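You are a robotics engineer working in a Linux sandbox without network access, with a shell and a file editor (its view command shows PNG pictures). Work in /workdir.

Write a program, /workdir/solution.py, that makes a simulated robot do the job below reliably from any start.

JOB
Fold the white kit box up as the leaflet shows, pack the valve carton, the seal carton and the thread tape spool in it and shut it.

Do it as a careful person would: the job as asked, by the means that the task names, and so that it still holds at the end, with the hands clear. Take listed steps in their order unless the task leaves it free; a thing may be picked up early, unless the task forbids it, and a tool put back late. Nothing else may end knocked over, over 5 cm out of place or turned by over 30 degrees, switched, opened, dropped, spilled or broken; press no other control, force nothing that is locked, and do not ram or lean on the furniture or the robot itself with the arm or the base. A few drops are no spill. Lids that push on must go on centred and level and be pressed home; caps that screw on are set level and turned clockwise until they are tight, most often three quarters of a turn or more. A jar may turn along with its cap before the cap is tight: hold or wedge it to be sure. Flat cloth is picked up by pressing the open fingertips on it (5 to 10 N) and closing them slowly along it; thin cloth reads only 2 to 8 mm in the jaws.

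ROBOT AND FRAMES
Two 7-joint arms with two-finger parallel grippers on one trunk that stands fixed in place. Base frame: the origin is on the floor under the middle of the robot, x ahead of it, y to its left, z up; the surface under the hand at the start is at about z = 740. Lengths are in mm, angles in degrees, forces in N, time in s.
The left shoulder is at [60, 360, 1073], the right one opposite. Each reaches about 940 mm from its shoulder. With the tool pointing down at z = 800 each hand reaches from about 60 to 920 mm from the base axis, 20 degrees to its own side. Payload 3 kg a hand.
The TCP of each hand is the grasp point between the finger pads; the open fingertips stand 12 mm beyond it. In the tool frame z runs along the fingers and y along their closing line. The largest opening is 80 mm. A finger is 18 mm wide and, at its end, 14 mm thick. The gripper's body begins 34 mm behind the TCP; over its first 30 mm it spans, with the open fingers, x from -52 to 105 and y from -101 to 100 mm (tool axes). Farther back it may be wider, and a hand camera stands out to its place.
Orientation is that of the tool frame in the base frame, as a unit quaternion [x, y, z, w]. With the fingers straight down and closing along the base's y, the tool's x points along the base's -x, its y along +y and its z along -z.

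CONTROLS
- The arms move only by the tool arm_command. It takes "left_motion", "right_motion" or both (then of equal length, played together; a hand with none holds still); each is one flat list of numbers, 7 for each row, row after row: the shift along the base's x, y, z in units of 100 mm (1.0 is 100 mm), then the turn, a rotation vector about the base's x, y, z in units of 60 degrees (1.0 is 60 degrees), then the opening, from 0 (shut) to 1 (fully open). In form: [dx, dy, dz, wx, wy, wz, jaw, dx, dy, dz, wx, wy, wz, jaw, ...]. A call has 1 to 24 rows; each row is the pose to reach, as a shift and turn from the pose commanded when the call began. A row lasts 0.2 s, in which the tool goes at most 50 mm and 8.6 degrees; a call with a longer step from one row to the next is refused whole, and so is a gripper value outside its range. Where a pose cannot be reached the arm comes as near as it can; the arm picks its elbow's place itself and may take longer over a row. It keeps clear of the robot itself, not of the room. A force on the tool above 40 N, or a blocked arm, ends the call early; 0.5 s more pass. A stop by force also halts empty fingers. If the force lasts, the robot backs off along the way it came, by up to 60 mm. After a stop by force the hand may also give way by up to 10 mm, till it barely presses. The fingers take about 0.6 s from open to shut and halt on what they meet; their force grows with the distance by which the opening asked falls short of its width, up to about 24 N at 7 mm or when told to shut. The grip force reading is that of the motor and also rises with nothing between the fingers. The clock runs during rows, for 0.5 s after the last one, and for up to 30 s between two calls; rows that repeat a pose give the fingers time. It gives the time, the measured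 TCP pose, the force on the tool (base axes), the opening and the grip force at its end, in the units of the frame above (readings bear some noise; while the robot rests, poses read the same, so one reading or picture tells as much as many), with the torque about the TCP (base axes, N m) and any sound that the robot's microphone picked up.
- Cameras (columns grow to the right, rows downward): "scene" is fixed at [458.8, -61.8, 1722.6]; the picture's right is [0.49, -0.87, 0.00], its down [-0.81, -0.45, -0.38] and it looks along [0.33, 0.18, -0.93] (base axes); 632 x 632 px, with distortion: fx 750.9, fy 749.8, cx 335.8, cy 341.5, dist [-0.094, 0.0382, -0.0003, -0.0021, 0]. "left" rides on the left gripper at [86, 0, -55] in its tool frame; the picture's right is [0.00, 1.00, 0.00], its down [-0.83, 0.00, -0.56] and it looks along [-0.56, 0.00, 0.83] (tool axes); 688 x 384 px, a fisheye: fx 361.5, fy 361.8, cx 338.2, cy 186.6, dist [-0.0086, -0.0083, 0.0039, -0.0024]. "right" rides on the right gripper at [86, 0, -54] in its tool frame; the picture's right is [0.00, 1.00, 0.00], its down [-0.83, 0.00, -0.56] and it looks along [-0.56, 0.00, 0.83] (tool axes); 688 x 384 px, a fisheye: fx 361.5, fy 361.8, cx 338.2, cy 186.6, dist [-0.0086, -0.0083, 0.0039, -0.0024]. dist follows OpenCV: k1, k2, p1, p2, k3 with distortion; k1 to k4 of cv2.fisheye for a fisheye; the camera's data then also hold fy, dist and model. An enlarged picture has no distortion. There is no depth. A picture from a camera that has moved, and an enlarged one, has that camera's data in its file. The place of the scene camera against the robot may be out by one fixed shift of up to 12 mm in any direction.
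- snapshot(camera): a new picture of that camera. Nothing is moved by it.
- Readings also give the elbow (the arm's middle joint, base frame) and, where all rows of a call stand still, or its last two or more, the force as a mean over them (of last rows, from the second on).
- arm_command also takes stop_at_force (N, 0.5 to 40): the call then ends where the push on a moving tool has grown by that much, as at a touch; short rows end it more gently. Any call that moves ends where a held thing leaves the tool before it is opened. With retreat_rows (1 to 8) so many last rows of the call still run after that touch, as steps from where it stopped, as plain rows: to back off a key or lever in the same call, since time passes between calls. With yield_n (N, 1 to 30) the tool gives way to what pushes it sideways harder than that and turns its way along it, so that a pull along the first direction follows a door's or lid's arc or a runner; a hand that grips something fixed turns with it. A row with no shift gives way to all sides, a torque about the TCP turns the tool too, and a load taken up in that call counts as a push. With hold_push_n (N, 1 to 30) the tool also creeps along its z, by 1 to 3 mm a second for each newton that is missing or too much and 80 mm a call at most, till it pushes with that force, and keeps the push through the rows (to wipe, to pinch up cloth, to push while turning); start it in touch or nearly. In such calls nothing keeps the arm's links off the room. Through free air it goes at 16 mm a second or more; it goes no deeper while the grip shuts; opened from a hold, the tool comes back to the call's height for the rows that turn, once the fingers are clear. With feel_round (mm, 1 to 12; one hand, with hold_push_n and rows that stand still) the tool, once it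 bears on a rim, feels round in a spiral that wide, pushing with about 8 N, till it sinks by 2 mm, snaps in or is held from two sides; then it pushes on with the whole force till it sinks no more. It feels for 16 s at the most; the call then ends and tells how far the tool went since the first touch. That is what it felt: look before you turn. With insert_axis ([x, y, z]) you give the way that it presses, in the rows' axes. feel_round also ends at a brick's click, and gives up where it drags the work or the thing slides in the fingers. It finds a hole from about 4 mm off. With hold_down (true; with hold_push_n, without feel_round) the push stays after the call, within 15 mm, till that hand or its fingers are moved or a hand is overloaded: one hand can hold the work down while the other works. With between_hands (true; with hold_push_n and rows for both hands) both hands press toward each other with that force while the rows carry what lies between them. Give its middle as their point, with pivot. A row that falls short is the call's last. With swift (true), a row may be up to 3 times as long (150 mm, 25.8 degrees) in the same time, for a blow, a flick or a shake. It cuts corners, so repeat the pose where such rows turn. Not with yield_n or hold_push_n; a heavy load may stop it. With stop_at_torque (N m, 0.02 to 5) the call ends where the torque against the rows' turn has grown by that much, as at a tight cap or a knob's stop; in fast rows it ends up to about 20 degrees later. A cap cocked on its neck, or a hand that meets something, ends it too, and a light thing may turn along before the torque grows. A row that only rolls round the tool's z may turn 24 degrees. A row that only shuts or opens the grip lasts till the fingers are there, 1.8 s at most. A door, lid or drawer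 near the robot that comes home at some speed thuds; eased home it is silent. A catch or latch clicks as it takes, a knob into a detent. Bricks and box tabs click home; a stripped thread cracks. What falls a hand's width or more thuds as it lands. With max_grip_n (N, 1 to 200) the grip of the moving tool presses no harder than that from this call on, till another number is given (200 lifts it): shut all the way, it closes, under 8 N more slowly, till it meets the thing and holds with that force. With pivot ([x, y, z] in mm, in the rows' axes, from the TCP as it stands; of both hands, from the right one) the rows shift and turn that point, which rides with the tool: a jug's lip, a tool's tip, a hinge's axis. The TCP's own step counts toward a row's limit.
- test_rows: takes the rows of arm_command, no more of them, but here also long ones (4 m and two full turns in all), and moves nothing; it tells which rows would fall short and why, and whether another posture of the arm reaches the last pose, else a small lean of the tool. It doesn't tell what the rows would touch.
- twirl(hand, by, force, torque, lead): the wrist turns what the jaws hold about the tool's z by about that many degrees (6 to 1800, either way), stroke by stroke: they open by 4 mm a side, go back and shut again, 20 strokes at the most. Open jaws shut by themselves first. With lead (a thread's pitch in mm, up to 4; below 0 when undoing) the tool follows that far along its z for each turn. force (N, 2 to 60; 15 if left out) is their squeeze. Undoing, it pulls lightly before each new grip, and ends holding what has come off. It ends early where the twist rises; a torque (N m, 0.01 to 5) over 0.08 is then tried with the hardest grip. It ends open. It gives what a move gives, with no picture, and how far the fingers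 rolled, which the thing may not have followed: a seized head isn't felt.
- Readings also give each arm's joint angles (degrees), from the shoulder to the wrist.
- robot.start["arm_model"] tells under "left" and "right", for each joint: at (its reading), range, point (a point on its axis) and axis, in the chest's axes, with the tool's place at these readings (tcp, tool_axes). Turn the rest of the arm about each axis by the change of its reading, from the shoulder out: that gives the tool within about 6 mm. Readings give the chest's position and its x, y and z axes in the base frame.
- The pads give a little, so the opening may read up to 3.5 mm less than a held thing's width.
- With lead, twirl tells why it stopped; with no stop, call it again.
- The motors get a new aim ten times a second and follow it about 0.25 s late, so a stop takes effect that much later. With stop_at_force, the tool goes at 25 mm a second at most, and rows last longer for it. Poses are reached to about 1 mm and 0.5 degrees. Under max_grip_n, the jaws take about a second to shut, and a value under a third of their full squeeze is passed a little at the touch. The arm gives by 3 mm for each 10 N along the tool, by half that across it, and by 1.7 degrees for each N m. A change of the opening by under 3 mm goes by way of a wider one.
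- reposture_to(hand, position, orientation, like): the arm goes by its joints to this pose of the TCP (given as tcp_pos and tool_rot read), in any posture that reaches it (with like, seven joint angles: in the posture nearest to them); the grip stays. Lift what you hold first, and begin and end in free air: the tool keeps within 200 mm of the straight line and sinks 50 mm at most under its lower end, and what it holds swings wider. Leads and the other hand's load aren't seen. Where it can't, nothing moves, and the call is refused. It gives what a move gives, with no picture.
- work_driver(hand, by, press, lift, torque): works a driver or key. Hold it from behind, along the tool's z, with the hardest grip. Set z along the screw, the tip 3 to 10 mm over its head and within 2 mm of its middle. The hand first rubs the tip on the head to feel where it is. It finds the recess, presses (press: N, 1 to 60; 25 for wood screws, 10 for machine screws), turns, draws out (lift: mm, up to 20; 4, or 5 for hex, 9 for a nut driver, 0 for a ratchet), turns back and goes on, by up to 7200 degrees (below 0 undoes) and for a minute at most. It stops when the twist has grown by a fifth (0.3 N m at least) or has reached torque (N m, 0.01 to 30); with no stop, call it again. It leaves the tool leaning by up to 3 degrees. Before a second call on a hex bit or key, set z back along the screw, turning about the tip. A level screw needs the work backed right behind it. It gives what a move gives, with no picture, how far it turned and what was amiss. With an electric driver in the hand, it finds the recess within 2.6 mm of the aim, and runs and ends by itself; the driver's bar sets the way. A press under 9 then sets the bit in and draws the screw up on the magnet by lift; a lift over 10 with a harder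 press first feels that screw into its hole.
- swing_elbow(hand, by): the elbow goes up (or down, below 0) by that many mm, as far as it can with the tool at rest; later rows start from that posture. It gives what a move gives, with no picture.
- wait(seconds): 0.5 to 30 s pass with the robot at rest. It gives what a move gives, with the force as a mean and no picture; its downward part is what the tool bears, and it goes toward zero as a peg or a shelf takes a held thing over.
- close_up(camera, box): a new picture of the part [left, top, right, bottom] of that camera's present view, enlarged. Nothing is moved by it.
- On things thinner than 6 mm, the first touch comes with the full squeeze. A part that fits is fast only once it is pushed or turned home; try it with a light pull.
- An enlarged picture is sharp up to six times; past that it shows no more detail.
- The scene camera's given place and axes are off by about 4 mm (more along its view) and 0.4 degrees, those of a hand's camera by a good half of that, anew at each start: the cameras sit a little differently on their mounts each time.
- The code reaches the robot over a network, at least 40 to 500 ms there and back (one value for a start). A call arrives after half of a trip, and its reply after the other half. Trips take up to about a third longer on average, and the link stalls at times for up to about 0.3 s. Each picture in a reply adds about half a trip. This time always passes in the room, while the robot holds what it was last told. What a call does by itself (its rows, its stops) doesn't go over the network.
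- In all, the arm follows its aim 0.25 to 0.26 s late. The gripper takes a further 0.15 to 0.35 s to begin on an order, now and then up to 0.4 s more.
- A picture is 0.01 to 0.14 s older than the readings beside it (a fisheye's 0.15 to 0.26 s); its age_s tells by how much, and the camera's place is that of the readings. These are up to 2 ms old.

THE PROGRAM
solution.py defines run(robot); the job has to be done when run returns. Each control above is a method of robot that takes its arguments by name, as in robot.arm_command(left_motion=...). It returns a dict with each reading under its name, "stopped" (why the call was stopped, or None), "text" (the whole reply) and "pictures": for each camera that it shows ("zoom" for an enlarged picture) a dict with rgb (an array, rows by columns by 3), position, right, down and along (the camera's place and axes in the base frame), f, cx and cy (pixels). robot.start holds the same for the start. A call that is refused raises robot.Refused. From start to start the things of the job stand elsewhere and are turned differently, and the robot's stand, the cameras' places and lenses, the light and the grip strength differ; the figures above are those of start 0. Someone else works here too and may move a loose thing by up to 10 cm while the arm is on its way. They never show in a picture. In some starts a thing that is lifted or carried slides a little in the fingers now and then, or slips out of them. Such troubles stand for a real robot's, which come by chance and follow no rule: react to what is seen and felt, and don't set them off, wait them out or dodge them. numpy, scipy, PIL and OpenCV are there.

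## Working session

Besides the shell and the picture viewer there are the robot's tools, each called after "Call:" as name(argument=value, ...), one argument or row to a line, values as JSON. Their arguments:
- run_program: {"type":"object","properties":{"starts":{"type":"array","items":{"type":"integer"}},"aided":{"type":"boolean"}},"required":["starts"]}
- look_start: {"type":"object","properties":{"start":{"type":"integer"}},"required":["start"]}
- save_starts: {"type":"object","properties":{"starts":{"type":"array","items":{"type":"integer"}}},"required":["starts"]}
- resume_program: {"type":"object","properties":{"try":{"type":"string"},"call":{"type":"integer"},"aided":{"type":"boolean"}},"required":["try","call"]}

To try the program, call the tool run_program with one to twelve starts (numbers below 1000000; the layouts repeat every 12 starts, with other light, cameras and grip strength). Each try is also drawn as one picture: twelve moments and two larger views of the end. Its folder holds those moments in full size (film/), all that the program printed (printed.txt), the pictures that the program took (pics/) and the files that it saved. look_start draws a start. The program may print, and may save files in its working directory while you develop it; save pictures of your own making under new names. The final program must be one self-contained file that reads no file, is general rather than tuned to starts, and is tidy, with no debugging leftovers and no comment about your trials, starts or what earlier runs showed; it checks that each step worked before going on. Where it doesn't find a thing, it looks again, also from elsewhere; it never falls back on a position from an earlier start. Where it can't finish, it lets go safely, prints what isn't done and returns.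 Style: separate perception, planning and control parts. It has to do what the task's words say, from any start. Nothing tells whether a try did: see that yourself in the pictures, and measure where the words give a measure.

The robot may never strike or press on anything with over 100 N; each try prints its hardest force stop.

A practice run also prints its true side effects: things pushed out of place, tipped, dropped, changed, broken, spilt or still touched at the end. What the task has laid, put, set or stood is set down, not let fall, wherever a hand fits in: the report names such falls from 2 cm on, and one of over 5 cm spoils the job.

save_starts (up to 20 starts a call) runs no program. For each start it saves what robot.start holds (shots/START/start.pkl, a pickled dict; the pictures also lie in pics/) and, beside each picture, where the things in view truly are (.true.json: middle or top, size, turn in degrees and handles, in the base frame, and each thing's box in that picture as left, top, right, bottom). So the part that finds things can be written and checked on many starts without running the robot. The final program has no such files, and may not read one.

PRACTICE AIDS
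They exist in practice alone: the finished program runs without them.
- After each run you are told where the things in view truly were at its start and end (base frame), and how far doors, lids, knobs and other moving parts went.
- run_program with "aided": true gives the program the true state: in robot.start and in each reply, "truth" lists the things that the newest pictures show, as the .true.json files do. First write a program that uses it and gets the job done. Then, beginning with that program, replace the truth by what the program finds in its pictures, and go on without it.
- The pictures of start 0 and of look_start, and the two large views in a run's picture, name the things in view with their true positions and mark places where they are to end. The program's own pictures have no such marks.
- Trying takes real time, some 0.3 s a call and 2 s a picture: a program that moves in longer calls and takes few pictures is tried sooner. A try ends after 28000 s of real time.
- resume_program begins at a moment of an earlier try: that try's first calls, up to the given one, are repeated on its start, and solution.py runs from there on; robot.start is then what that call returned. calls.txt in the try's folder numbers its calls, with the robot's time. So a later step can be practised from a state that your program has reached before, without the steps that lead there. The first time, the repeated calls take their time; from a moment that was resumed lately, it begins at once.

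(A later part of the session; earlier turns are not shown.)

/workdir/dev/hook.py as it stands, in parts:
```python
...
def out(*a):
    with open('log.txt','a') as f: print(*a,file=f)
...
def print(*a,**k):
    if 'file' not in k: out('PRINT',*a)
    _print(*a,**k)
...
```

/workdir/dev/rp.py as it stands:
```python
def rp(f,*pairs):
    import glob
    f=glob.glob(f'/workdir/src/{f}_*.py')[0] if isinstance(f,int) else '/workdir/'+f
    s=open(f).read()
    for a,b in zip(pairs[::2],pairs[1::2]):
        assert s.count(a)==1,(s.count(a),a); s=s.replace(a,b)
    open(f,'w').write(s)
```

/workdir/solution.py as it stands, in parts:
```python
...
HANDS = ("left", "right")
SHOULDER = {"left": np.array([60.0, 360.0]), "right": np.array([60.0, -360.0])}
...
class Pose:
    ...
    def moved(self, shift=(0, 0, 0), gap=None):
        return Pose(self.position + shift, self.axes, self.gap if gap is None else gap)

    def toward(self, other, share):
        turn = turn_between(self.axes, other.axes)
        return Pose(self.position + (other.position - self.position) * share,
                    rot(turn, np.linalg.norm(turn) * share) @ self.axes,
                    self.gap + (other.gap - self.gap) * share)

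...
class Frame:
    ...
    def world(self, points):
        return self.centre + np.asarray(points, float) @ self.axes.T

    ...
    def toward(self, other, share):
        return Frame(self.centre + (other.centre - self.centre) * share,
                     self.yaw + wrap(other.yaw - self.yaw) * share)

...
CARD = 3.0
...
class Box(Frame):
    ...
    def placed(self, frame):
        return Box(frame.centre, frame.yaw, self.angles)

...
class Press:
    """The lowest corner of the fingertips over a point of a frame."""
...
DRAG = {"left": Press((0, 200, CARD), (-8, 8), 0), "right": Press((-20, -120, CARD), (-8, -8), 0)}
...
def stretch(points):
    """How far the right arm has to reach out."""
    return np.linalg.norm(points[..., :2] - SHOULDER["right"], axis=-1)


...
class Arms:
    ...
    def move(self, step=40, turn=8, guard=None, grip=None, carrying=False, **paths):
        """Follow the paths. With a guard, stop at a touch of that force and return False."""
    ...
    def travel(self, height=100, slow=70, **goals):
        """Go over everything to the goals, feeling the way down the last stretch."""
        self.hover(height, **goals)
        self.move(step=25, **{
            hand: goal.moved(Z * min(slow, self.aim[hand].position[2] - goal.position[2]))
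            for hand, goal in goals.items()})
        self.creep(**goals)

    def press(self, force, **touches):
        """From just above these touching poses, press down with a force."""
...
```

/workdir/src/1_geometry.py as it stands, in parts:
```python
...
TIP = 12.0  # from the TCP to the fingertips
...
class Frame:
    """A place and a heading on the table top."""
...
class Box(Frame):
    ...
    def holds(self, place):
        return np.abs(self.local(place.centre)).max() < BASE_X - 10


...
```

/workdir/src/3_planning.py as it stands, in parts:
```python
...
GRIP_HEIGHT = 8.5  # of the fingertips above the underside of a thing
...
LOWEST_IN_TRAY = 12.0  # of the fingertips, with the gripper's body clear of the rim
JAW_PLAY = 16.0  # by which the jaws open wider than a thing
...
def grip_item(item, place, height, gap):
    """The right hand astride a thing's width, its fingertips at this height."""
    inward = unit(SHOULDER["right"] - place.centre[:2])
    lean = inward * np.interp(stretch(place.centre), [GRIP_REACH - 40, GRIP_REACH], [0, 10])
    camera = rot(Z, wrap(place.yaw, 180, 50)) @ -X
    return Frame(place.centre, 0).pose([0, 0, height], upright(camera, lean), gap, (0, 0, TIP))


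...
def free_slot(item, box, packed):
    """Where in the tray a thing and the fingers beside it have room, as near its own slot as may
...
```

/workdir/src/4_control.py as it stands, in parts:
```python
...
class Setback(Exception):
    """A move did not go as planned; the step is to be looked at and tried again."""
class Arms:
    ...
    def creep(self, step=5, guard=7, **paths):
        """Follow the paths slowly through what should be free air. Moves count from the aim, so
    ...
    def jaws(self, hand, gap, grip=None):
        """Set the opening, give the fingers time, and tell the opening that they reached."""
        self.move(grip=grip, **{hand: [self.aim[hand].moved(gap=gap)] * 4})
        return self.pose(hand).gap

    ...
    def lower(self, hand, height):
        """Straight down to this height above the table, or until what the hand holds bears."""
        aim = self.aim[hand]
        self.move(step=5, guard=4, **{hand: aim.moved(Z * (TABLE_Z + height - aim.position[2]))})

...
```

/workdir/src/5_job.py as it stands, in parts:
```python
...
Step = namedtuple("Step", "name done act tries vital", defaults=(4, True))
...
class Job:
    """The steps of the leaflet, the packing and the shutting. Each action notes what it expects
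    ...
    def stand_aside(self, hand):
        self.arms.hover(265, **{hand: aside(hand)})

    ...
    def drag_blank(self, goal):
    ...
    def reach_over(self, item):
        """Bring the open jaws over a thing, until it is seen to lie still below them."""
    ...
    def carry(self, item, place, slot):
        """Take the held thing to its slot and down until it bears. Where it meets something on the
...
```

```bash
cd /workdir && ./L 64 | sed -E 's/ e-?[0-9][-0-9.,]*//g' | grep -vE "\|l \|r( g[0-9.]*)? \| ?$" | cut -c1-140 | tail -n +7 | head -80
```

```text
  carry:4 #299 |l |r g43.8 | valve 849,-210,786 y-75 t0
  carry:5 #300 |l |r g43.8 | valve 667,74,819 y-150 t6
  carry:7 #302 |l |r | valve 690,78,788 y-168 t42
PRINT Setback in the step 'pack the valve carton': TEST DROP
look 575.2,145.9 3.4 FW=89 WT=89 IW=99 BW=32 FL=69 RS=89 RW=49 RFE=90 RBE=86 LS=90 LW=50 LFE=90 LBE=86 sup 0.91  ERR -0.3,-0.1,0.1 WT+7
  sight v 703.9,109.9 y128 m12 w44; s 741.6,-174.5 y109 m2 w48; t 635.8,-191.0 y0 m1 w53;
  drag_item:3 #316 |l |r | valve 705,81,781 y-177 t35
  drag_item:4 #317 |l |r | valve 707,81,780 y-177 t34  STOP row 3 (right hand): the force on the tool changed by as much as was asked; the
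  drag_item:5 #318 |l |r F-0.8,0.4,1.8 |
  drag_item:5 #319 |l |r F0.2,-0.3,2.8 |
  drag_item:6 #320 |l |r | white 573,146,741 y2 t0 valve 715,69,778 y-177 t30
  sight v 726.7,88.6 y149 m14 w44; s 741.5,-174.2 y108 m2 w48; t 635.8,-191.0 y0 m1 w53;
  sight v 715.0,84.0 y159 m17 w44; s 741.8,-174.5 y108 m1 w48;
  sight v 709.3,75.9 y165 m27 w21; s 739.7,-172.2 y106 m1 w48; t 637.3,-189.5 y0 m1 w53;
  drag_item:4 #337 |l |r | valve 717,69,777 y-176 t29  STOP row 3 (right hand): the force on the tool changed by as much as was asked; the
  drag_item:5 #339 |l |r F0.3,-0.8,2.3 |
  drag_item:5 #340 |l |r F1.0,1.4,4.1 |
  drag_item:6 #341 |l |r | valve 721,65,750 y-180 t0
  sight v 722.0,65.4 y180 m3 w44; s 741.9,-174.1 y108 m3 w48; t 635.8,-190.5 y0 m2 w53;
  drag_item:5 #353 |l |r F-0.4,0.9,3.1 |
  drag_item:6 #354 |l |r F-0.7,0.9,4.8 | valve 792,-27,750 y180 t0
  drag_item:6 #355 |l |r F0.4,0.3,4.6 | valve 814,-54,750 y180 t0
  sight v 814.6,-54.1 y180 m3 w44; s 741.7,-174.0 y109 m2 w48; t 635.8,-190.5 y0 m2 w53;
  sight v 813.1,-54.6 y180 m1 w44; s 748.1,-160.8 y109 m41 w48;
  carry:4 #368 |l |r g43.7 | valve 812,-56,786 y180 t0
  carry:5 #369 |l |r g43.7 | valve 574,189,820 y-177 t8
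  held 1.5,0.1,0.0
  carry:16 #372 |l |r g43.7 | valve 571,191,821 y-177 t8
  carry:17 #373 |l |r g43.3 | valve 571,193,754 y-177 t1
look 571.5,145.7 1.8  sup 0.94 v@2,45 ERR -0.7,0.2,0.1 WT+8
== 16 pack the seal carton #377
  sight s 741.7,-174.3 y108 m2 w48; t 635.8,-191.0 y0 m3 w53;
  sight s 741.2,-173.7 y108 m1 w48; t 636.8,-191.0 y0 m1 w53;
  carry:4 #391 |l |r g47.0 | seal  741,-172,785 y-72 t0
  carry:5 #392 |l |r g47.0 | seal  561,159,818 y-170 t0
  carry:7 #394 |l |r | seal  562,151,765 y-174 t33
PRINT Setback in the step 'pack the seal carton': TEST DROP
look 571.8,145.6 1.9  sup 0.93 v@2,45 s@0,14 ERR -0.5,0.1,0.1 WT+7
== 17 pack the thread tape spool #398
  sight t 636.3,-191.5 y0 m1 w53;
  sight t 635.3,-190.5 y0 m1 w53;
  carry:4 #412 |l |r g51.9 | threa 635,-192,787 y-74 t0
  carry:5 #413 |l |r g51.9 | threa 609,46,816 y-74 t0
  carry:7 #415 |l |r | threa 612,-33,749 y77 t180
PRINT Setback in the step 'pack the thread tape spool': TEST DROP
look 571.8,145.5 1.9  sup 0.94 v@2,45 s@0,13 ERR -0.4,0.0,0.1 WT+8
  sight t 611.5,-33.1 y0 m2 w53;
  drag_item:5 #432 |l |r F-0.5,0.1,4.3 |
  drag_item:6 #433 |l |r F-0.6,2.1,7.3 | threa 613,-63,749 y77 t180
  sight t 613.3,-64.3 y0 m2 w53;
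  sight t 612.6,-63.6 y0 m1 w53;
  carry:4 #446 |l |r g51.9 | threa 614,-64,787 y77 t180
  carry:5 #447 |l |r g51.9 | threa 622,116,817 y79 t180
  held -4.5,-0.1,0.0
  carry:16 #450 |l |r g51.9 | threa 626,116,818 y79 t180
  carry:17 #451 |l |r g51.9 | threa 627,117,753 y79 t180
  pack:14 #452 |l |r | white 573,142,741 y1 t0 valve 572,190,753 y-177 t0 seal  563,148,764 y-177 t31 threa 627,114,752 y79 t180
look 572.6,142.1 1.6  sup 0.91 v@2,46 s@0,13 t@55,-27 ERR -0.2,0.1,0.2 WT+7
== 18 bring the lid over with its wings inside #455
  swing_lid:9 #462 |l F6.3,0.5,0.7 |r F-4.6,-1.2,-0.9 | BW=34 LW=92 RW=96
  swing_lid:9 #463 |l F6.7,0.5,-0.3 |r F-4.2,-1.4,0.5 | valve 572,192,754 y-178 t1 threa 627,116,753 y78 t179 LW=100 RW=99
  swing_lid:15 #464 |l F3.7,-0.2,4.4 |r F-4.6,0.8,2.4 | white 571,142,741 y1 t0 valve 570,190,753 y-178 t0 threa 625,114,752 y79 t180 LBE=88
  swing_lid:15 #465 |l F3.8,1.1,2.0 |r F-3.9,-0.3,0.0 | white 573,86,742 y1 t0 valve 572,135,754 y-178 t0 seal  563,92,764 y-178 t31 threa 6
  swing_lid:15 #466 |l F3.3,-0.3,0.4 |r F-3.6,-0.3,1.0 | white 574,69,741 y1 t0 valve 573,117,753 y-177 t0 seal  564,74,764 y-177 t30 threa 
  swing_lid:16 #467 |l |r | threa 630,37,752 y79 t180 LW=88 RW=88
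look 574.8,68.5 2.1 BW=91 LID=66 RW=88 RBE=90 LW=87 LBE=90 sup 0.92 v@3,119 s@0,87 t@55,45 ERR -0.4,0.4,0.3 WT+7
== 19 tuck the flap in and press the lid home #477
  shut_lid:3 #483 |l |r | white 575,67,741 y1 t0 valve 574,115,753 y-177 t0 seal  565,72,764 y-177 t30 threa 629,34,752 y79 t180
  shut_lid:8 #488 |l |r | BW=88 LID=74 FL=111
  shut_lid:8 #489 |l |r F-0.7,-2.7,1.7 | white 573,67,741 y1 t0 threa 627,34,752 y78 t180 LID=79 FL=104
  shut_lid:10 #490 |l |r | FL=94
  shut_lid:12 #494 |l |r F0.4,-0.3,2.4 | LID=93 FL=87
look 573.2,66.6 0.8 BW=89 LID=92 FL=104 sup 0.90 v@2,121 s@0,89 t@56,48 ERR 0.1,0.5,0.3 WT+7 FL+17
== 20 push the box back from the table's edge #503
  push:6 #512 |l |r | white 645,68,741 y0 t0 valve 644,116,753 y-178 t0 seal  635,72,763 y-178 t29 threa 698,33,752 y77 t180
look 645.4,67.8 0.5  sup 0.94 v@-70,121 s@-72,88 t@-16,48 ERR 0.5,0.2,0.4 WT+7 FL+18
```

```bash
cd /workdir && ./P - <<'E'
from rp import rp
rp(5,'''        self.packed = {}
        self.placing''','''        self.packed = {}
        self.slipped = False
        self.placing''',
'''            return Step(f"pack the {item.name}", lambda: item in self.packed,
''','''            return Step(f"pack the {item.name}", lambda: item in self.packed and not self.slipped,
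''',
'''        seen, others = None, []
''','''        seen, others = self.packed.pop(item, None), []
''',
'''    def pack(self, item):
        arms = self.arms
        self.stand_aside("left")
        item, place, _ = self.reach_over(item)
        arms.creep(right=[grip_item(item, place, height, item.width + JAW_PLAY)
                          for height in (item.height + 15, GRIP_HEIGHT)])
        if abs(arms.jaws("right", 0, grip=16) - item.width) > 5:
            raise Setback(f"the {item.name} is not between the fingers")
        try:
            self.carry(item, place, free_slot(item, self.box, self.packed.values()))
        except Setback:
            if abs(arms.pose("right").gap - item.width) < 5:
                arms.lower("right", GRIP_HEIGHT + TIP)
            raise
''','''    def holding(self, item):
        return abs(self.arms.pose("right").gap - item.width) < 5

    def pack(self, item):
        """Lay a thing in the tray. One that has slipped is taken up again, also from the tray."""
        arms, self.slipped = self.arms, False
        self.stand_aside("left")
        item, place, _ = self.reach_over(item)
        lowest = LOWEST_IN_TRAY if self.box.holds(place) else GRIP_HEIGHT
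        arms.creep(right=[grip_item(item, place, height, item.width + JAW_PLAY)
                          for height in (item.height + 15, lowest)])
        arms.jaws("right", 0, grip=16)
        if not self.holding(item):
            raise Setback(f"the {item.name} is not between the fingers")
        try:
            self.carry(item, place, free_slot(item, self.box, self.packed.values()))
        except Setback:
            self.slipped = not self.holding(item)
            if not self.slipped:
                arms.lower("right", GRIP_HEIGHT + TIP)
            raise
''',
'''        pose = arms.pose("right")
        if abs(pose.gap - item.width) > 5:
            raise Setback(f"the {item.name} has slipped from the fingers")
''','''        if not self.holding(item):
            raise Setback(f"the {item.name} has slipped from the fingers")
        pose = arms.pose("right")
''')
E
./B run=61@136 step=15 last=17 "DROPS={'v':[(590,120,50,78)],'s':[(560,160,10,78)],'t':[(610,95,0,78)]}"
```

```text
resume 061_start136 286
```

Call:
resume_program(
  try="061_start136",
  call=286,
  aided=true,
)

```text
start 136: the program ran to its end; ended at 1107 s after 163 calls; force stops 0; side effects: kit seals was dropped, not set down; kit tape was dropped, not set down; seal carton was let fall 5 cm into its place; thread tape spool was let fall 6 cm into its place; picture: runs/065_start136/film.png
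truly, at the start (base frame, mm): white kit box middle [666.0, 99.0, 741.0], turned 2.0 degrees; valve carton middle [850.0, -210.0, 750.0], turned -75.0 degrees; white kit box inside top [666.0, 101.0, 743.0], turned 2.0 degrees; seal carton middle [740.0, -174.0, 750.0], turned -72.0 degrees; thread tape spool middle [636.0, -191.0, 749.0], turned -74.0 degrees; white kit box left back ear middle [548.0, 212.0, 741.0], turned to 0.0 degrees (shut 90.0, open 0.0); white kit box back wall middle [661.0, 217.0, 741.0], turned to 0.0 degrees (shut 90.0, open 0.0); white kit box left side middle [553.0, 95.0, 741.0], turned to -0.0 degrees (shut 90.0, open 0.0); white kit box left lid wing middle [554.0, 330.0, 741.0], turned to 0.0 degrees (shut 90.0, open 0.0); white kit box lid middle [657.0, 330.0, 741.0], turned to -0.0 degrees (shut 90.0, open 0.0); white kit box right back ear middle [774.0, 221.0, 741.0], turned to 0.0 degrees (shut 90.0, open 0.0); white kit box right side middle [779.0, 103.0, 741.0], turned to -0.0 degrees (shut 90.0, open 0.0); white kit box left front ear middle [557.0, -23.0, 741.0], turned to -0.0 degrees (shut 90.0, open 0.0); white kit box right lid wing middle [760.0, 337.0, 741.0], turned to 0.0 degrees (shut 90.0, open 0.0); white kit box front wall middle [670.0, -19.0, 741.0], turned to -0.0 degrees (shut 90.0, open 0.0); white kit box lid flap middle [653.0, 438.0, 741.0], turned to -0.0 degrees (shut 90.0, open 0.0)
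truly, at the end (base frame, mm): white kit box middle [576.0, 145.0, 741.0], turned 3.0 degrees; valve carton middle [571.0, 191.0, 753.0], turned -177.0 degrees; white kit box inside top [576.0, 147.0, 743.0], turned 3.0 degrees; seal carton middle [564.0, 151.0, 765.0], turned -175.0 degrees; thread tape spool middle [611.0, 93.0, 752.0], turned -74.0 degrees; white kit box lid flap middle [559.0, 426.0, 881.0], turned to 68.3 degrees (shut 90.0, open 0.0); white kit box left lid wing middle [468.0, 345.0, 830.0], turned to 49.8 degrees (shut 90.0, open 0.0); white kit box lid middle [563.0, 356.0, 814.0], turned to -0.7 degrees (shut 90.0, open 0.0); white kit box right lid wing middle [659.0, 356.0, 830.0], turned to 49.9 degrees (shut 90.0, open 0.0); white kit box wall top middle [581.0, 57.0, 795.0], turned to 81.8 degrees (shut 90.0, open 0.0); white kit box front wall middle [581.0, 54.0, 768.0], turned to 89.5 degrees (shut 90.0, open 0.0); white kit box inner wall middle [581.0, 61.0, 769.0], turned to 97.3 degrees (shut 90.0, open 0.0); white kit box left back ear middle [513.0, 232.0, 768.0], turned to 85.6 degrees (shut 90.0, open 0.0); white kit box back wall middle [569.0, 260.0, 756.0], turned to 31.9 degrees (shut 90.0, open 0.0); white kit box right back ear middle [628.0, 239.0, 768.0], turned to 85.9 degrees (shut 90.0, open 0.0); white kit box left side middle [489.0, 140.0, 768.0], turned to 89.6 degrees (shut 90.0, open 0.0)
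truly, parts that move: white kit box left back ear turns from 90 (shut) to 0 (open) degrees: 0 at the start, 0 to 85.6 on the way, 85.6 at the end; white kit box back wall turns from 90 (shut) to 0 (open) degrees: 0 at the start, 0 to 31.9 on the way, 31.9 at the end; white kit box left side turns from 90 (shut) to 0 (open) degrees: -0 at the start, -0 to 89.6 on the way, 89.6 at the end; white kit box left lid wing turns from 90 (shut) to 0 (open) degrees: 0 at the start, 0 to 49.8 on the way, 49.8 at the end; white kit box lid turns from 90 (shut) to 0 (open) degrees: -0 at the start, -0.7 to -0 on the way, -0.7 at the end; white kit box right back ear turns from 90 (shut) to 0 (open) degrees: 0 at the start, 0 to 85.9 on the way, 85.9 at the end; white kit box right side turns from 90 (shut) to 0 (open) degrees: -0 at the start, -0 to 90.1 on the way, 90.1 at the end; white kit box left front ear turns from 90 (shut) to 0 (open) degrees: -0 at the start, -0 to 89.6 on the way, 89.6 at the end
Setback in the step 'pack the valve carton': TEST DROP
Setback in the step 'pack the seal carton': TEST DROP
Setback in the step 'pack the seal carton': the seal carton does not lie still within reach
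Setback in the step 'pack the thread tape spool': TEST DROP
Setback in the step 'pack the thread tape spool': something is in the way
```

```bash
cd /workdir && ./L 65 | sed -E 's/ e-?[0-9][-0-9.,]*//g' | grep -vE "\|l \|r( g[0-9.]*)? \| ?$" | cut -c1-140 | tail -n +9 | head -60
```

```text
  carry:7 #302 |l |r | valve 588,123,753 y-137 t0
PRINT Setback in the step 'pack the valve carton': TEST DROP
look 575.5,145.7 3.5 FW=89 WT=89 IW=99 BW=32 FL=69 RS=89 RW=49 RFE=90 RBE=86 LS=90 LW=50 LFE=90 LBE=86 sup 0.91 v@13,-21 ERR -0.3,0.2,0.1 WT
  sight v 590.6,124.4 y43 m4 w44;
  carry:4 #317 |l |r g43.3 | valve 588,121,786 y-137 t0
  carry:5 #318 |l |r g43.3 | valve 569,191,823 y-177 t0
  held -2.5,-0.1,-0.0
  carry:16 #321 |l |r g43.3 | valve 571,192,822 y-177 t0
  carry:17 #322 |l |r g43.3 | valve 571,191,755 y-177 t0
  pack:18 #323 |l |r | valve 571,191,753 y-177 t0
look 575.4,145.7 3.4  sup 0.94 v@0,47 ERR -0.4,0.2,0.1 WT+7
== 16 pack the seal carton #326
  sight s 741.4,-174.1 y108 m2 w48; t 635.3,-191.0 y0 m0 w53;
  sight s 741.2,-173.7 y108 m1 w48; t 637.5,-191.1 y0 m2 w53;
  carry:4 #340 |l |r g47.2 | seal  740,-173,788 y-71 t0
  carry:5 #341 |l |r g47.2 | seal  562,160,819 y-170 t1
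  carry:7 #343 |l |r | seal  564,151,765 y-175 t36
PRINT Setback in the step 'pack the seal carton': TEST DROP
look 575.4,145.5 3.5  sup 0.93 v@0,43 s@-1,14 ERR -0.4,-0.0,0.1 WT+7
  sight
  sight s 564.9,162.7 y5 m3 w48; t 635.8,-190.5 y0 m2 w53;
  sight
  sight s 564.2,162.8 y5 m3 w48; t 635.6,-190.6 y0 m1 w53;
  sight
  sight s 564.9,162.8 y4 m4 w48; t 635.8,-190.5 y0 m2 w53;
  sight
  sight s 565.1,162.5 y5 m3 w48; t 635.8,-190.5 y0 m2 w53;
  sight
  sight s 564.7,162.7 y5 m4 w48; t 635.8,-190.5 y0 m2 w53;
  sight
  sight s 565.0,162.7 y5 m4 w48; t 636.0,-190.7 y0 m2 w53;
  sight
  sight s 564.9,163.1 y3 m4 w48; t 635.8,-190.5 y0 m2 w53;
  sight
PRINT Setback in the step 'pack the seal carton': the seal carton does not lie still within reach
look 575.4,145.7 3.4  sup 0.94 v@0,43 s@-1,14 ERR -0.3,0.2,0.0 WT+8
== 17 pack the thread tape spool #414
  sight t 635.8,-190.5 y0 m2 w53;
  sight t 635.3,-190.5 y0 m1 w53;
  carry:4 #428 |l |r g51.7 | threa 635,-192,783 y-74 t0
  carry:5 #429 |l |r g51.7 | threa 611,92,819 y-74 t0
  carry:7 #431 |l |r | threa 611,93,752 y-74 t0
PRINT Setback in the step 'pack the thread tape spool': TEST DROP
look 575.4,145.7 3.5  sup 0.92 v@0,43 s@-1,14 t@33,-57 ERR -0.4,0.2,0.1 WT+7
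  sight t 613.4,92.9 y0 m1 w53;
  pack:6 #444 |l |r F-0.4,0.9,2.0 |  STOP row 3 (right hand): the force on the tool changed by as much as was asked; the
PRINT Setback in the step 'pack the thread tape spool': something is in the way
look 575.6,145.8 3.4  sup 0.92 v@0,46 s@-1,13 t@34,-51 ERR -0.2,0.2,0.1 WT+8
```

```bash
cd /workdir && cat >> dev/hook.py <<'E'
if 'PRE' in globals():
    _sv=Job.survey
    def presurvey(self):
        _sv(self); old=self.box
        _,x,y,yaw,again=min(PRE,key=lambda p:abs(p[0]-old.yaw))
        self.drag_blank(Frame((x,y),yaw))
        if again: _sv(self)
        else: self.box=old
    Job.survey=presurvey
E
./B last=1 "PRE=[(24,740,180,33,1),(-22,700,185,-34,1),(4,640,205,-14,0),(-1,735,215,18,0)]"
```

```text
(no output)
```

Call:
run_program(
  starts=[135,141,132,138],
  aided=true,
)

```text
start 135: the program ran to its end; ended at 39 s after 20 calls; force stops 0; side effects: none; picture: runs/066_start135/film.png
truly, at the start (base frame, mm): white kit box middle [703.0, 162.0, 741.0], turned 24.0 degrees; valve carton middle [843.0, -149.0, 750.0], turned -60.0 degrees; white kit box inside top [703.0, 164.0, 743.0], turned 24.0 degrees; seal carton middle [715.0, -105.0, 750.0], turned -107.0 degrees; thread tape spool middle [709.0, -192.0, 749.0], turned -99.0 degrees; white kit box left back ear middle [553.0, 224.0, 741.0], turned to 0.0 degrees (shut 90.0, open 0.0); white kit box left lid wing middle [515.0, 335.0, 741.0], turned to 0.0 degrees (shut 90.0, open 0.0); white kit box left side middle [600.0, 116.0, 741.0], turned to -0.0 degrees (shut 90.0, open 0.0); white kit box back wall middle [656.0, 270.0, 741.0], turned to -0.0 degrees (shut 90.0, open 0.0); white kit box lid middle [610.0, 374.0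, 741.0], turned to -0.0 degrees (shut 90.0, open 0.0); white kit box left front ear middle [648.0, 9.0, 741.0], turned to -0.0 degrees (shut 90.0, open 0.0); white kit box lid flap middle [566.0, 473.0, 741.0], turned to 0.0 degrees (shut 90.0, open 0.0); white kit box right back ear middle [759.0, 315.0, 741.0], turned to 0.0 degrees (shut 90.0, open 0.0); white kit box right lid wing middle [703.0, 418.0, 741.0], turned to 0.0 degrees (shut 90.0, open 0.0); white kit box front wall middle [751.0, 54.0, 741.0], turned to -0.0 degrees (shut 90.0, open 0.0); white kit box right side middle [807.0, 208.0, 741.0], turned to -0.0 degrees (shut 90.0, open 0.0)
truly, at the end (base frame, mm): white kit box middle [719.0, 170.0, 742.0], turned 28.0 degrees; valve carton middle [843.0, -149.0, 750.0], turned -60.0 degrees; white kit box inside top [718.0, 171.0, 743.0], turned 28.0 degrees; seal carton middle [715.0, -105.0, 750.0], turned -107.0 degrees; thread tape spool middle [709.0, -192.0, 749.0], turned -99.0 degrees; white kit box front wall middle [773.0, 65.0, 742.0], turned to -0.0 degrees (shut 90.0, open 0.0); white kit box lid middle [612.0, 375.0, 741.0], turned to -0.0 degrees (shut 90.0, open 0.0); white kit box wall top middle [787.0, 39.0, 742.0], turned to 0.2 degrees (shut 90.0, open 0.0); white kit box inner wall middle [801.0, 12.0, 742.0], turned to 0.0 degrees (shut 90.0, open 0.0); white kit box back wall middle [664.0, 275.0, 741.0], turned to 0.0 degrees (shut 90.0, open 0.0); white kit box left front ear middle [673.0, 13.0, 742.0], turned to 0.0 degrees (shut 90.0, open 0.0); white kit box right lid wing middle [701.0, 426.0, 742.0], turned to 0.1 degrees (shut 90.0, open 0.0); white kit box left lid wing middle [519.0, 331.0, 742.0], turned to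 0.1 degrees (shut 90.0, open 0.0); white kit box right front ear middle [873.0, 118.0, 742.0], turned to 0.0 degrees (shut 90.0, open 0.0); white kit box right back ear middle [765.0, 326.0, 742.0], turned to 0.0 degrees (shut 90.0, open 0.0); white kit box left back ear middle [564.0, 222.0, 742.0], turned to 0.0 degrees (shut 90.0, open 0.0)
truly, parts that move: white kit box left back ear turns from 90 (shut) to 0 (open) degrees: 0 at the start, 0 to 0 on the way, 0 at the end; white kit box left lid wing turns from 90 (shut) to 0 (open) degrees: 0 at the start, 0 to 0.1 on the way, 0.1 at the end; white kit box left side turns from 90 (shut) to 0 (open) degrees: -0 at the start, -0 to -0 on the way, -0 at the end; white kit box back wall turns from 90 (shut) to 0 (open) degrees: -0 at the start, -0 to -0 on the way, 0 at the end; white kit box lid turns from 90 (shut) to 0 (open) degrees: -0 at the start, -0 to -0 on the way, -0 at the end; white kit box left front ear turns from 90 (shut) to 0 (open) degrees: -0 at the start, -0 to -0 on the way, 0 at the end; white kit box lid flap turns from 90 (shut) to 0 (open) degrees: 0 at the start, 0 to 0 on the way, 0 at the end; white kit box right back ear turns from 90 (shut) to 0 (open) degrees: 0 at the start, 0 to 0 on the way, 0 at the end
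Stopped: a pose is out of reach. Not done: bring the blank to the table's edge; start the far side; start the near side; stand the sides up; fold the far front ear in; fold the near front ear in; raise the front wall; roll the front wall over and lock it; press the tabs home; fold the far back ear in; fold the near back ear in; raise the back wall; fold the far wing in; fold the near wing in; fold the flap in; pack the valve carton; pack the seal carton; pack the thread tape spool; bring the lid over with its wings inside; tuck the flap in and press the lid home; push the box back from the table's edge.

start 141: the program ran to its end; ended at 148 s after 86 calls; force stops 0; side effects: none; picture: runs/066_start141/film.png
truly, at the start (base frame, mm): white kit box middle [689.0, 156.0, 741.0], turned -22.0 degrees; valve carton middle [889.0, -163.0, 750.0], turned -94.0 degrees; white kit box inside top [690.0, 157.0, 743.0], turned -22.0 degrees; seal carton middle [772.0, -101.0, 750.0], turned -93.0 degrees; thread tape spool middle [599.0, -141.0, 749.0], turned -82.0 degrees; white kit box left side middle [584.0, 198.0, 741.0], turned to -0.0 degrees (shut 90.0, open 0.0); white kit box left back ear middle [628.0, 307.0, 741.0], turned to 0.0 degrees (shut 90.0, open 0.0); white kit box left front ear middle [541.0, 89.0, 741.0], turned to -0.0 degrees (shut 90.0, open 0.0); white kit box back wall middle [733.0, 266.0, 741.0], turned to -0.0 degrees (shut 90.0, open 0.0); white kit box left lid wing middle [681.0, 412.0, 741.0], turned to 0.0 degrees (shut 90.0, open 0.0); white kit box front wall middle [645.0, 46.0, 741.0], turned to -0.0 degrees (shut 90.0, open 0.0); white kit box wall top middle [634.0, 18.0, 741.0], turned to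 0.0 degrees (shut 90.0, open 0.0); white kit box inner wall middle [623.0, -9.0, 741.0], turned to 0.0 degrees (shut 90.0, open 0.0); white kit box lid middle [775.0, 371.0, 741.0], turned to -0.0 degrees (shut 90.0, open 0.0); white kit box right side middle [794.0, 114.0, 741.0], turned to -0.0 degrees (shut 90.0, open 0.0); white kit box right back ear middle [838.0, 223.0, 741.0], turned to 0.0 degrees (shut 90.0, open 0.0)
truly, at the end (base frame, mm): white kit box middle [569.0, 160.0, 742.0], turned -1.0 degrees; valve carton middle [889.0, -163.0, 750.0], turned -94.0 degrees; white kit box inside top [569.0, 162.0, 743.0], turned -1.0 degrees; seal carton middle [772.0, -101.0, 750.0], turned -93.0 degrees; thread tape spool middle [599.0, -141.0, 749.0], turned -82.0 degrees; white kit box right front ear middle [677.0, 41.0, 753.0], turned to 0.0 degrees (shut 90.0, open 0.0); white kit box right back ear middle [681.0, 276.0, 753.0], turned to 0.0 degrees (shut 90.0, open 0.0); white kit box right lid wing middle [676.0, 393.0, 742.0], turned to 0.3 degrees (shut 90.0, open 0.0); white kit box inner wall middle [566.0, -18.0, 742.0], turned to 0.0 degrees (shut 90.0, open 0.0); white kit box lid middle [573.0, 391.0, 741.0], turned to 0.0 degrees (shut 90.0, open 0.0); white kit box wall top middle [566.0, 12.0, 742.0], turned to 0.4 degrees (shut 90.0, open 0.0); white kit box front wall middle [567.0, 42.0, 742.0], turned to 0.1 degrees (shut 90.0, open 0.0); white kit box back wall middle [571.0, 278.0, 742.0], turned to -0.0 degrees (shut 90.0, open 0.0); white kit box right side middle [679.0, 158.0, 753.0], turned to 24.8 degrees (shut 90.0, open 0.0); white kit box lid flap middle [575.0, 500.0, 742.0], turned to 0.4 degrees (shut 90.0, open 0.0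); white kit box left lid wing middle [470.0, 396.0, 742.0], turned to 0.1 degrees (shut 90.0, open 0.0)
truly, parts that move: white kit box left side turns from 90 (shut) to 0 (open) degrees: -0 at the start, -2.2 to 0.1 on the way, -1.3 at the end; white kit box left back ear turns from 90 (shut) to 0 (open) degrees: 0 at the start, 0 to 0 on the way, 0 at the end; white kit box left front ear turns from 90 (shut) to 0 (open) degrees: -0 at the start, -0 to 0.1 on the way, 0.1 at the end; white kit box back wall turns from 90 (shut) to 0 (open) degrees: -0 at the start, -0 to -0 on the way, -0 at the end; white kit box left lid wing turns from 90 (shut) to 0 (open) degrees: 0 at the start, 0 to 0.1 on the way, 0.1 at the end; white kit box front wall turns from 90 (shut) to 0 (open) degrees: -0 at the start, -0 to 0.2 on the way, 0.1 at the end; white kit box wall top turns from 90 (shut) to 0 (open) degrees: 0 at the start, 0 to 0.4 on the way, 0.4 at the end; white kit box inner wall turns from 90 (shut) to 0 (open) degrees: 0 at the start, 0 to 0 on the way, 0 at the end

start 132: the program ran to its end; ended at 129 s after 72 calls; force stops 0; side effects: none; picture: runs/066_start132/film.png
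truly, at the start (base frame, mm): white kit box middle [703.0, 132.0, 741.0], turned 4.0 degrees; valve carton middle [878.0, -72.0, 750.0], turned -50.0 degrees; white kit box inside top [703.0, 134.0, 743.0], turned 4.0 degrees; seal carton middle [789.0, -182.0, 750.0], turned -87.0 degrees; thread tape spool middle [663.0, -193.0, 749.0], turned -80.0 degrees; white kit box left back ear middle [582.0, 242.0, 741.0], turned to 0.0 degrees (shut 90.0, open 0.0); white kit box left lid wing middle [584.0, 359.0, 741.0], turned to 0.0 degrees (shut 90.0, open 0.0); white kit box back wall middle [694.0, 250.0, 741.0], turned to 0.0 degrees (shut 90.0, open 0.0); white kit box lid middle [687.0, 363.0, 741.0], turned to -0.0 degrees (shut 90.0, open 0.0); white kit box left side middle [590.0, 124.0, 741.0], turned to -0.0 degrees (shut 90.0, open 0.0); white kit box left front ear middle [598.0, 7.0, 741.0], turned to -0.0 degrees (shut 90.0, open 0.0); white kit box inner wall middle [715.0, -45.0, 741.0], turned to 0.0 degrees (shut 90.0, open 0.0); white kit box lid flap middle [679.0, 471.0, 741.0], turned to -0.0 degrees (shut 90.0, open 0.0); white kit box right back ear middle [807.0, 257.0, 741.0], turned to 0.0 degrees (shut 90.0, open 0.0); white kit box right lid wing middle [789.0, 373.0, 741.0], turned to 0.0 degrees (shut 90.0, open 0.0); white kit box wall top middle [713.0, -16.0, 741.0], turned to 0.0 degrees (shut 90.0, open 0.0)
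truly, at the end (base frame, mm): white kit box middle [568.0, 161.0, 742.0], turned 0.0 degrees; valve carton middle [878.0, -72.0, 750.0], turned -50.0 degrees; white kit box inside top [568.0, 163.0, 743.0], turned 0.0 degrees; seal carton middle [789.0, -182.0, 750.0], turned -87.0 degrees; thread tape spool middle [663.0, -193.0, 749.0], turned -80.0 degrees; white kit box right front ear middle [678.0, 43.0, 753.0], turned to 0.0 degrees (shut 90.0, open 0.0); white kit box right back ear middle [679.0, 278.0, 753.0], turned to 0.1 degrees (shut 90.0, open 0.0); white kit box right lid wing middle [672.0, 396.0, 742.0], turned to 0.3 degrees (shut 90.0, open 0.0); white kit box inner wall middle [568.0, -16.0, 742.0], turned to 0.1 degrees (shut 90.0, open 0.0); white kit box wall top middle [568.0, 13.0, 742.0], turned to 0.2 degrees (shut 90.0, open 0.0); white kit box lid middle [569.0, 393.0, 741.0], turned to 0.0 degrees (shut 90.0, open 0.0); white kit box front wall middle [568.0, 43.0, 742.0], turned to 0.1 degrees (shut 90.0, open 0.0); white kit box back wall middle [569.0, 280.0, 742.0], turned to -0.0 degrees (shut 90.0, open 0.0); white kit box right side middle [679.0, 161.0, 753.0], turned to 25.5 degrees (shut 90.0, open 0.0); white kit box lid flap middle [570.0, 501.0, 742.0], turned to 0.3 degrees (shut 90.0, open 0.0); white kit box left lid wing middle [467.0, 397.0, 742.0], turned to 0.4 degrees (shut 90.0, open 0.0)
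truly, parts that move: white kit box left back ear turns from 90 (shut) to 0 (open) degrees: 0 at the start, 0 to 0 on the way, 0 at the end; white kit box left lid wing turns from 90 (shut) to 0 (open) degrees: 0 at the start, 0 to 0.4 on the way, 0.4 at the end; white kit box back wall turns from 90 (shut) to 0 (open) degrees: 0 at the start, -0.1 to 0 on the way, -0 at the end; white kit box lid turns from 90 (shut) to 0 (open) degrees: -0 at the start, -0 to 0.1 on the way, 0 at the end; white kit box left side turns from 90 (shut) to 0 (open) degrees: -0 at the start, -1.5 to 0.1 on the way, -1.3 at the end; white kit box left front ear turns from 90 (shut) to 0 (open) degrees: -0 at the start, -0 to 0.1 on the way, 0.1 at the end; white kit box inner wall turns from 90 (shut) to 0 (open) degrees: 0 at the start, 0 to 0.1 on the way, 0.1 at the end; white kit box lid flap turns from 90 (shut) to 0 (open) degrees: -0 at the start, -0 to 0.3 on the way, 0.3 at the end

start 138: the program ran to its end; ended at 39 s after 19 calls; force stops 0; side effects: none; picture: runs/066_start138/film.png
truly, at the start (base frame, mm): white kit box middle [658.0, 163.0, 741.0], turned -1.0 degrees; valve carton middle [820.0, -192.0, 750.0], turned -110.0 degrees; white kit box inside top [658.0, 164.0, 743.0], turned -1.0 degrees; seal carton middle [819.0, -68.0, 750.0], turned -98.0 degrees; thread tape spool middle [716.0, -223.0, 749.0], turned -52.0 degrees; white kit box back wall middle [661.0, 281.0, 741.0], turned to -0.0 degrees (shut 90.0, open 0.0); white kit box left side middle [545.0, 166.0, 741.0], turned to -0.0 degrees (shut 90.0, open 0.0); white kit box left back ear middle [548.0, 283.0, 741.0], turned to 0.0 degrees (shut 90.0, open 0.0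); white kit box right side middle [771.0, 160.0, 741.0], turned to -0.0 degrees (shut 90.0, open 0.0); white kit box front wall middle [655.0, 44.0, 741.0], turned to -0.0 degrees (shut 90.0, open 0.0); white kit box right back ear middle [774.0, 277.0, 741.0], turned to 0.0 degrees (shut 90.0, open 0.0); white kit box left front ear middle [542.0, 48.0, 741.0], turned to -0.0 degrees (shut 90.0, open 0.0); white kit box lid middle [664.0, 394.0, 741.0], turned to -0.0 degrees (shut 90.0, open 0.0); white kit box wall top middle [654.0, 14.0, 741.0], turned to 0.0 degrees (shut 90.0, open 0.0); white kit box left lid wing middle [561.0, 400.0, 741.0], turned to 0.0 degrees (shut 90.0, open 0.0); white kit box right front ear middle [768.0, 42.0, 741.0], turned to -0.0 degrees (shut 90.0, open 0.0)
truly, at the end (base frame, mm): white kit box middle [718.0, 205.0, 742.0], turned 12.0 degrees; valve carton middle [820.0, -192.0, 750.0], turned -110.0 degrees; white kit box inside top [718.0, 206.0, 743.0], turned 12.0 degrees; seal carton middle [819.0, -68.0, 750.0], turned -98.0 degrees; thread tape spool middle [716.0, -223.0, 749.0], turned -52.0 degrees; white kit box front wall middle [742.0, 89.0, 741.0], turned to 0.0 degrees (shut 90.0, open 0.0); white kit box lid middle [672.0, 431.0, 741.0], turned to 0.0 degrees (shut 90.0, open 0.0); white kit box wall top middle [748.0, 60.0, 742.0], turned to 0.2 degrees (shut 90.0, open 0.0); white kit box inner wall middle [754.0, 31.0, 742.0], turned to 0.0 degrees (shut 90.0, open 0.0); white kit box back wall middle [695.0, 320.0, 742.0], turned to -0.0 degrees (shut 90.0, open 0.0); white kit box right front ear middle [853.0, 112.0, 742.0], turned to 0.0 degrees (shut 90.0, open 0.0); white kit box left lid wing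 middle [570.0, 414.0, 742.0], turned to 0.1 degrees (shut 90.0, open 0.0); white kit box right lid wing middle [772.0, 455.0, 742.0], turned to 0.2 degrees (shut 90.0, open 0.0); white kit box left front ear middle [631.0, 67.0, 742.0], turned to 0.1 degrees (shut 90.0, open 0.0); white kit box left back ear middle [584.0, 297.0, 742.0], turned to -0.0 degrees (shut 90.0, open 0.0); white kit box right back ear middle [805.0, 343.0, 742.0], turned to 0.0 degrees (shut 90.0, open 0.0)
truly, parts that move: white kit box back wall turns from 90 (shut) to 0 (open) degrees: -0 at the start, -0.1 to -0 on the way, -0 at the end; white kit box left side turns from 90 (shut) to 0 (open) degrees: -0 at the start, -0 to -0 on the way, -0 at the end; white kit box left back ear turns from 90 (shut) to 0 (open) degrees: 0 at the start, 0 to 0 on the way, -0 at the end; white kit box right side turns from 90 (shut) to 0 (open) degrees: -0 at the start, -0 to -0 on the way, 0 at the end; white kit box front wall turns from 90 (shut) to 0 (open) degrees: -0 at the start, -0 to -0 on the way, 0 at the end; white kit box right back ear turns from 90 (shut) to 0 (open) degrees: 0 at the start, 0 to 0 on the way, 0 at the end; white kit box left front ear turns from 90 (shut) to 0 (open) degrees: -0 at the start, -0 to 0.1 on the way, 0.1 at the end; white kit box lid turns from 90 (shut) to 0 (open) degrees: -0 at the start, -0 to 0.1 on the way, 0 at the end
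Stopped: a pose is out of reach. Not done: bring the blank to the table's edge; start the far side; start the near side; stand the sides up; fold the far front ear in; fold the near front ear in; raise the front wall; roll the front wall over and lock it; press the tabs home; fold the far back ear in; fold the near back ear in; raise the back wall; fold the far wing in; fold the near wing in; fold the flap in; pack the valve carton; pack the seal carton; pack the thread tape spool; bring the lid over with its wings inside; tuck the flap in and press the lid home; push the box back from the table's edge.
```

```bash
cd /workdir && ./L 66 | grep -E "^#|^look|PRINT|SHORT|STOP|^==" | cut -c1-140
```

```text
# 066_start132
look survey edge 533.7,-344.0 0.3 702.9,132.8 4.1  sup 1.00  ERR 0.3,0.7,0.1
== 0 bring the blank to the table's edge #18
look 538.1,227.4 -16.1  sup 1.00  ERR -0.1,0.5,0.0
look 571.0,167.3 -2.0  sup 1.00  ERR 0.4,0.5,0.2
look 574.7,161.9 -0.4  sup 1.00  ERR 0.6,0.4,0.1
== 1 start the far side #51
look 568.7,161.7 -0.1 RS=26 sup 0.99  ERR 0.3,0.2,0.1
# 066_start135
look survey edge 530.1,-344.0 -0.1 703.8,161.2 23.6  sup 1.00  ERR -0.1,-1.0,-0.3
  drag_blank:6 #18 |l F-1.1,-0.2,8.2 e-4.1,-1.5,3.5 |r F-2.0,-3.6,4.5 | white 719,169,742 y27 t0  SHORT right row 7 (row 7: the arm is stret
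PRINT Stopped: a pose is out of reach. Not done: bring the blank to the table's edge; start the far side; start the near side; stand the sid
# 066_start138
look survey edge 534.0,-344.0 0.3 657.3,162.4 -1.3  sup 1.00  ERR -0.4,-0.3,0.2
  drag_blank:6 #17 |l F-0.5,-2.2,6.0 |r F-1.4,-2.5,6.2 | white 718,204,742 y12 t0  SHORT right row 19 (row 19: the arm is stretched; short b
PRINT Stopped: a pose is out of reach. Not done: bring the blank to the table's edge; start the far side; start the near side; stand the sid
# 066_start141
look survey edge 533.0,-340.0 0.2 688.5,155.1 -21.8  sup 1.00  ERR -0.3,-1.1,-0.0
look survey edge 533.1,-340.0 0.2 700.0,182.5 -32.0  sup 1.00  ERR -0.2,-1.1,-0.1
== 0 bring the blank to the table's edge #27
look 597.8,163.7 -8.6  sup 1.00  ERR 0.3,-0.6,-0.0
look 580.9,160.2 -2.8  sup 0.99  ERR -0.2,-0.7,-0.1
look 577.4,160.6 -1.1  sup 0.98  ERR -0.2,-0.9,-0.1
== 1 start the far side #67
look 568.1,159.1 -1.0 RS=24 sup 0.97  ERR -0.5,-1.2,-0.0
```

```bash
cd /workdir && ./P - <<'E'
from rp import rp
rp(3,'''def stretch(points):
    """How far the right arm has to reach out."""
    return np.linalg.norm(points[..., :2] - SHOULDER["right"], axis=-1)


''','',
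'''def wrist_turn(hand, axes):''','''def stretch(points):
    """How far the right arm has to reach out."""
    return np.linalg.norm(points[..., :2] - SHOULDER["right"], axis=-1)


def wrist_turn(hand, axes):''',
'''HOLD_BASE = Press((30, 42, CARD), (12, -5), 76)

''','''HOLD_BASE = Press((30, 42, CARD), (12, -5), 76)


def drag_plan(box, goal):
    """Where the hands press on the flat blank, and where they draw it to. One that lies far off is
    pressed near its corner and drawn half the way, so that this corner stays on the table."""
    if stretch(box.world(DRAG["right"].point)) < 775:
        return DRAG, goal
    return {**DRAG, "right": Press((-65, -125, CARD), (-8, -8), 0)}, box.toward(goal, 0.5)

''')
rp(5,'''            self.drag_blank(goal)
''','''            self.drag_blank(*drag_plan(self.box, goal))
''',
'''    def drag_blank(self, goal):
        arms, box = self.arms, self.box
        arms.travel(slow=30, **{hand: DRAG[hand].pose(box, 9) for hand in HANDS})
        arms.press(6, **{hand: DRAG[hand].pose(box) for hand in HANDS})
        depth = {hand: arms.aim[hand].position - DRAG[hand].pose(box).position for hand in HANDS}
        self.box = box.placed(goal)
        arms.move(step=7, **{hand: [DRAG[hand].pose(box.toward(goal, share)).moved(depth[hand])
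''','''    def drag_blank(self, presses, goal):
        arms, box = self.arms, self.box
        arms.travel(slow=30, **{hand: presses[hand].pose(box, 9) for hand in HANDS})
        arms.press(6, **{hand: presses[hand].pose(box) for hand in HANDS})
        depth = {hand: arms.aim[hand].position - presses[hand].pose(box).position for hand in HANDS}
        self.box = box.placed(goal)
        arms.move(step=7, **{hand: [presses[hand].pose(box.toward(goal, share)).moved(depth[hand])
''')
E
sed -i 's/self.drag_blank(Frame((x,y),yaw))/self.drag_blank(DRAG,Frame((x,y),yaw))/' dev/hook.py
./B final; awk 'length>100{print FNR": "length}' solution.py; python -m pyflakes solution.py 2>&1 | head; grep -nE "open\(|truth|import " solution.py; wc -l solution.py
./P - <<'E'
import ast,re
s=open('/workdir/solution.py').read(); t=ast.parse(s)
names=[n.name for n in ast.walk(t) if isinstance(n,(ast.FunctionDef,ast.ClassDef))]+[x.id for n in t.body if isinstance(n,ast.Assign) for tg in n.targets for x in ast.walk(tg) if isinstance(x,ast.Name)]
print([n for n in names if len(re.findall(r'\b%s\b'%n,s))<2])
E
```

```text
python3.13: No module named pyflakes
7:from collections import namedtuple
9:import cv2
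10:import numpy as np
11:from scipy.optimize import least_squares
12:from scipy.spatial import KDTree
13:from scipy.spatial.transform import Rotation
1745 solution.py
[]
```

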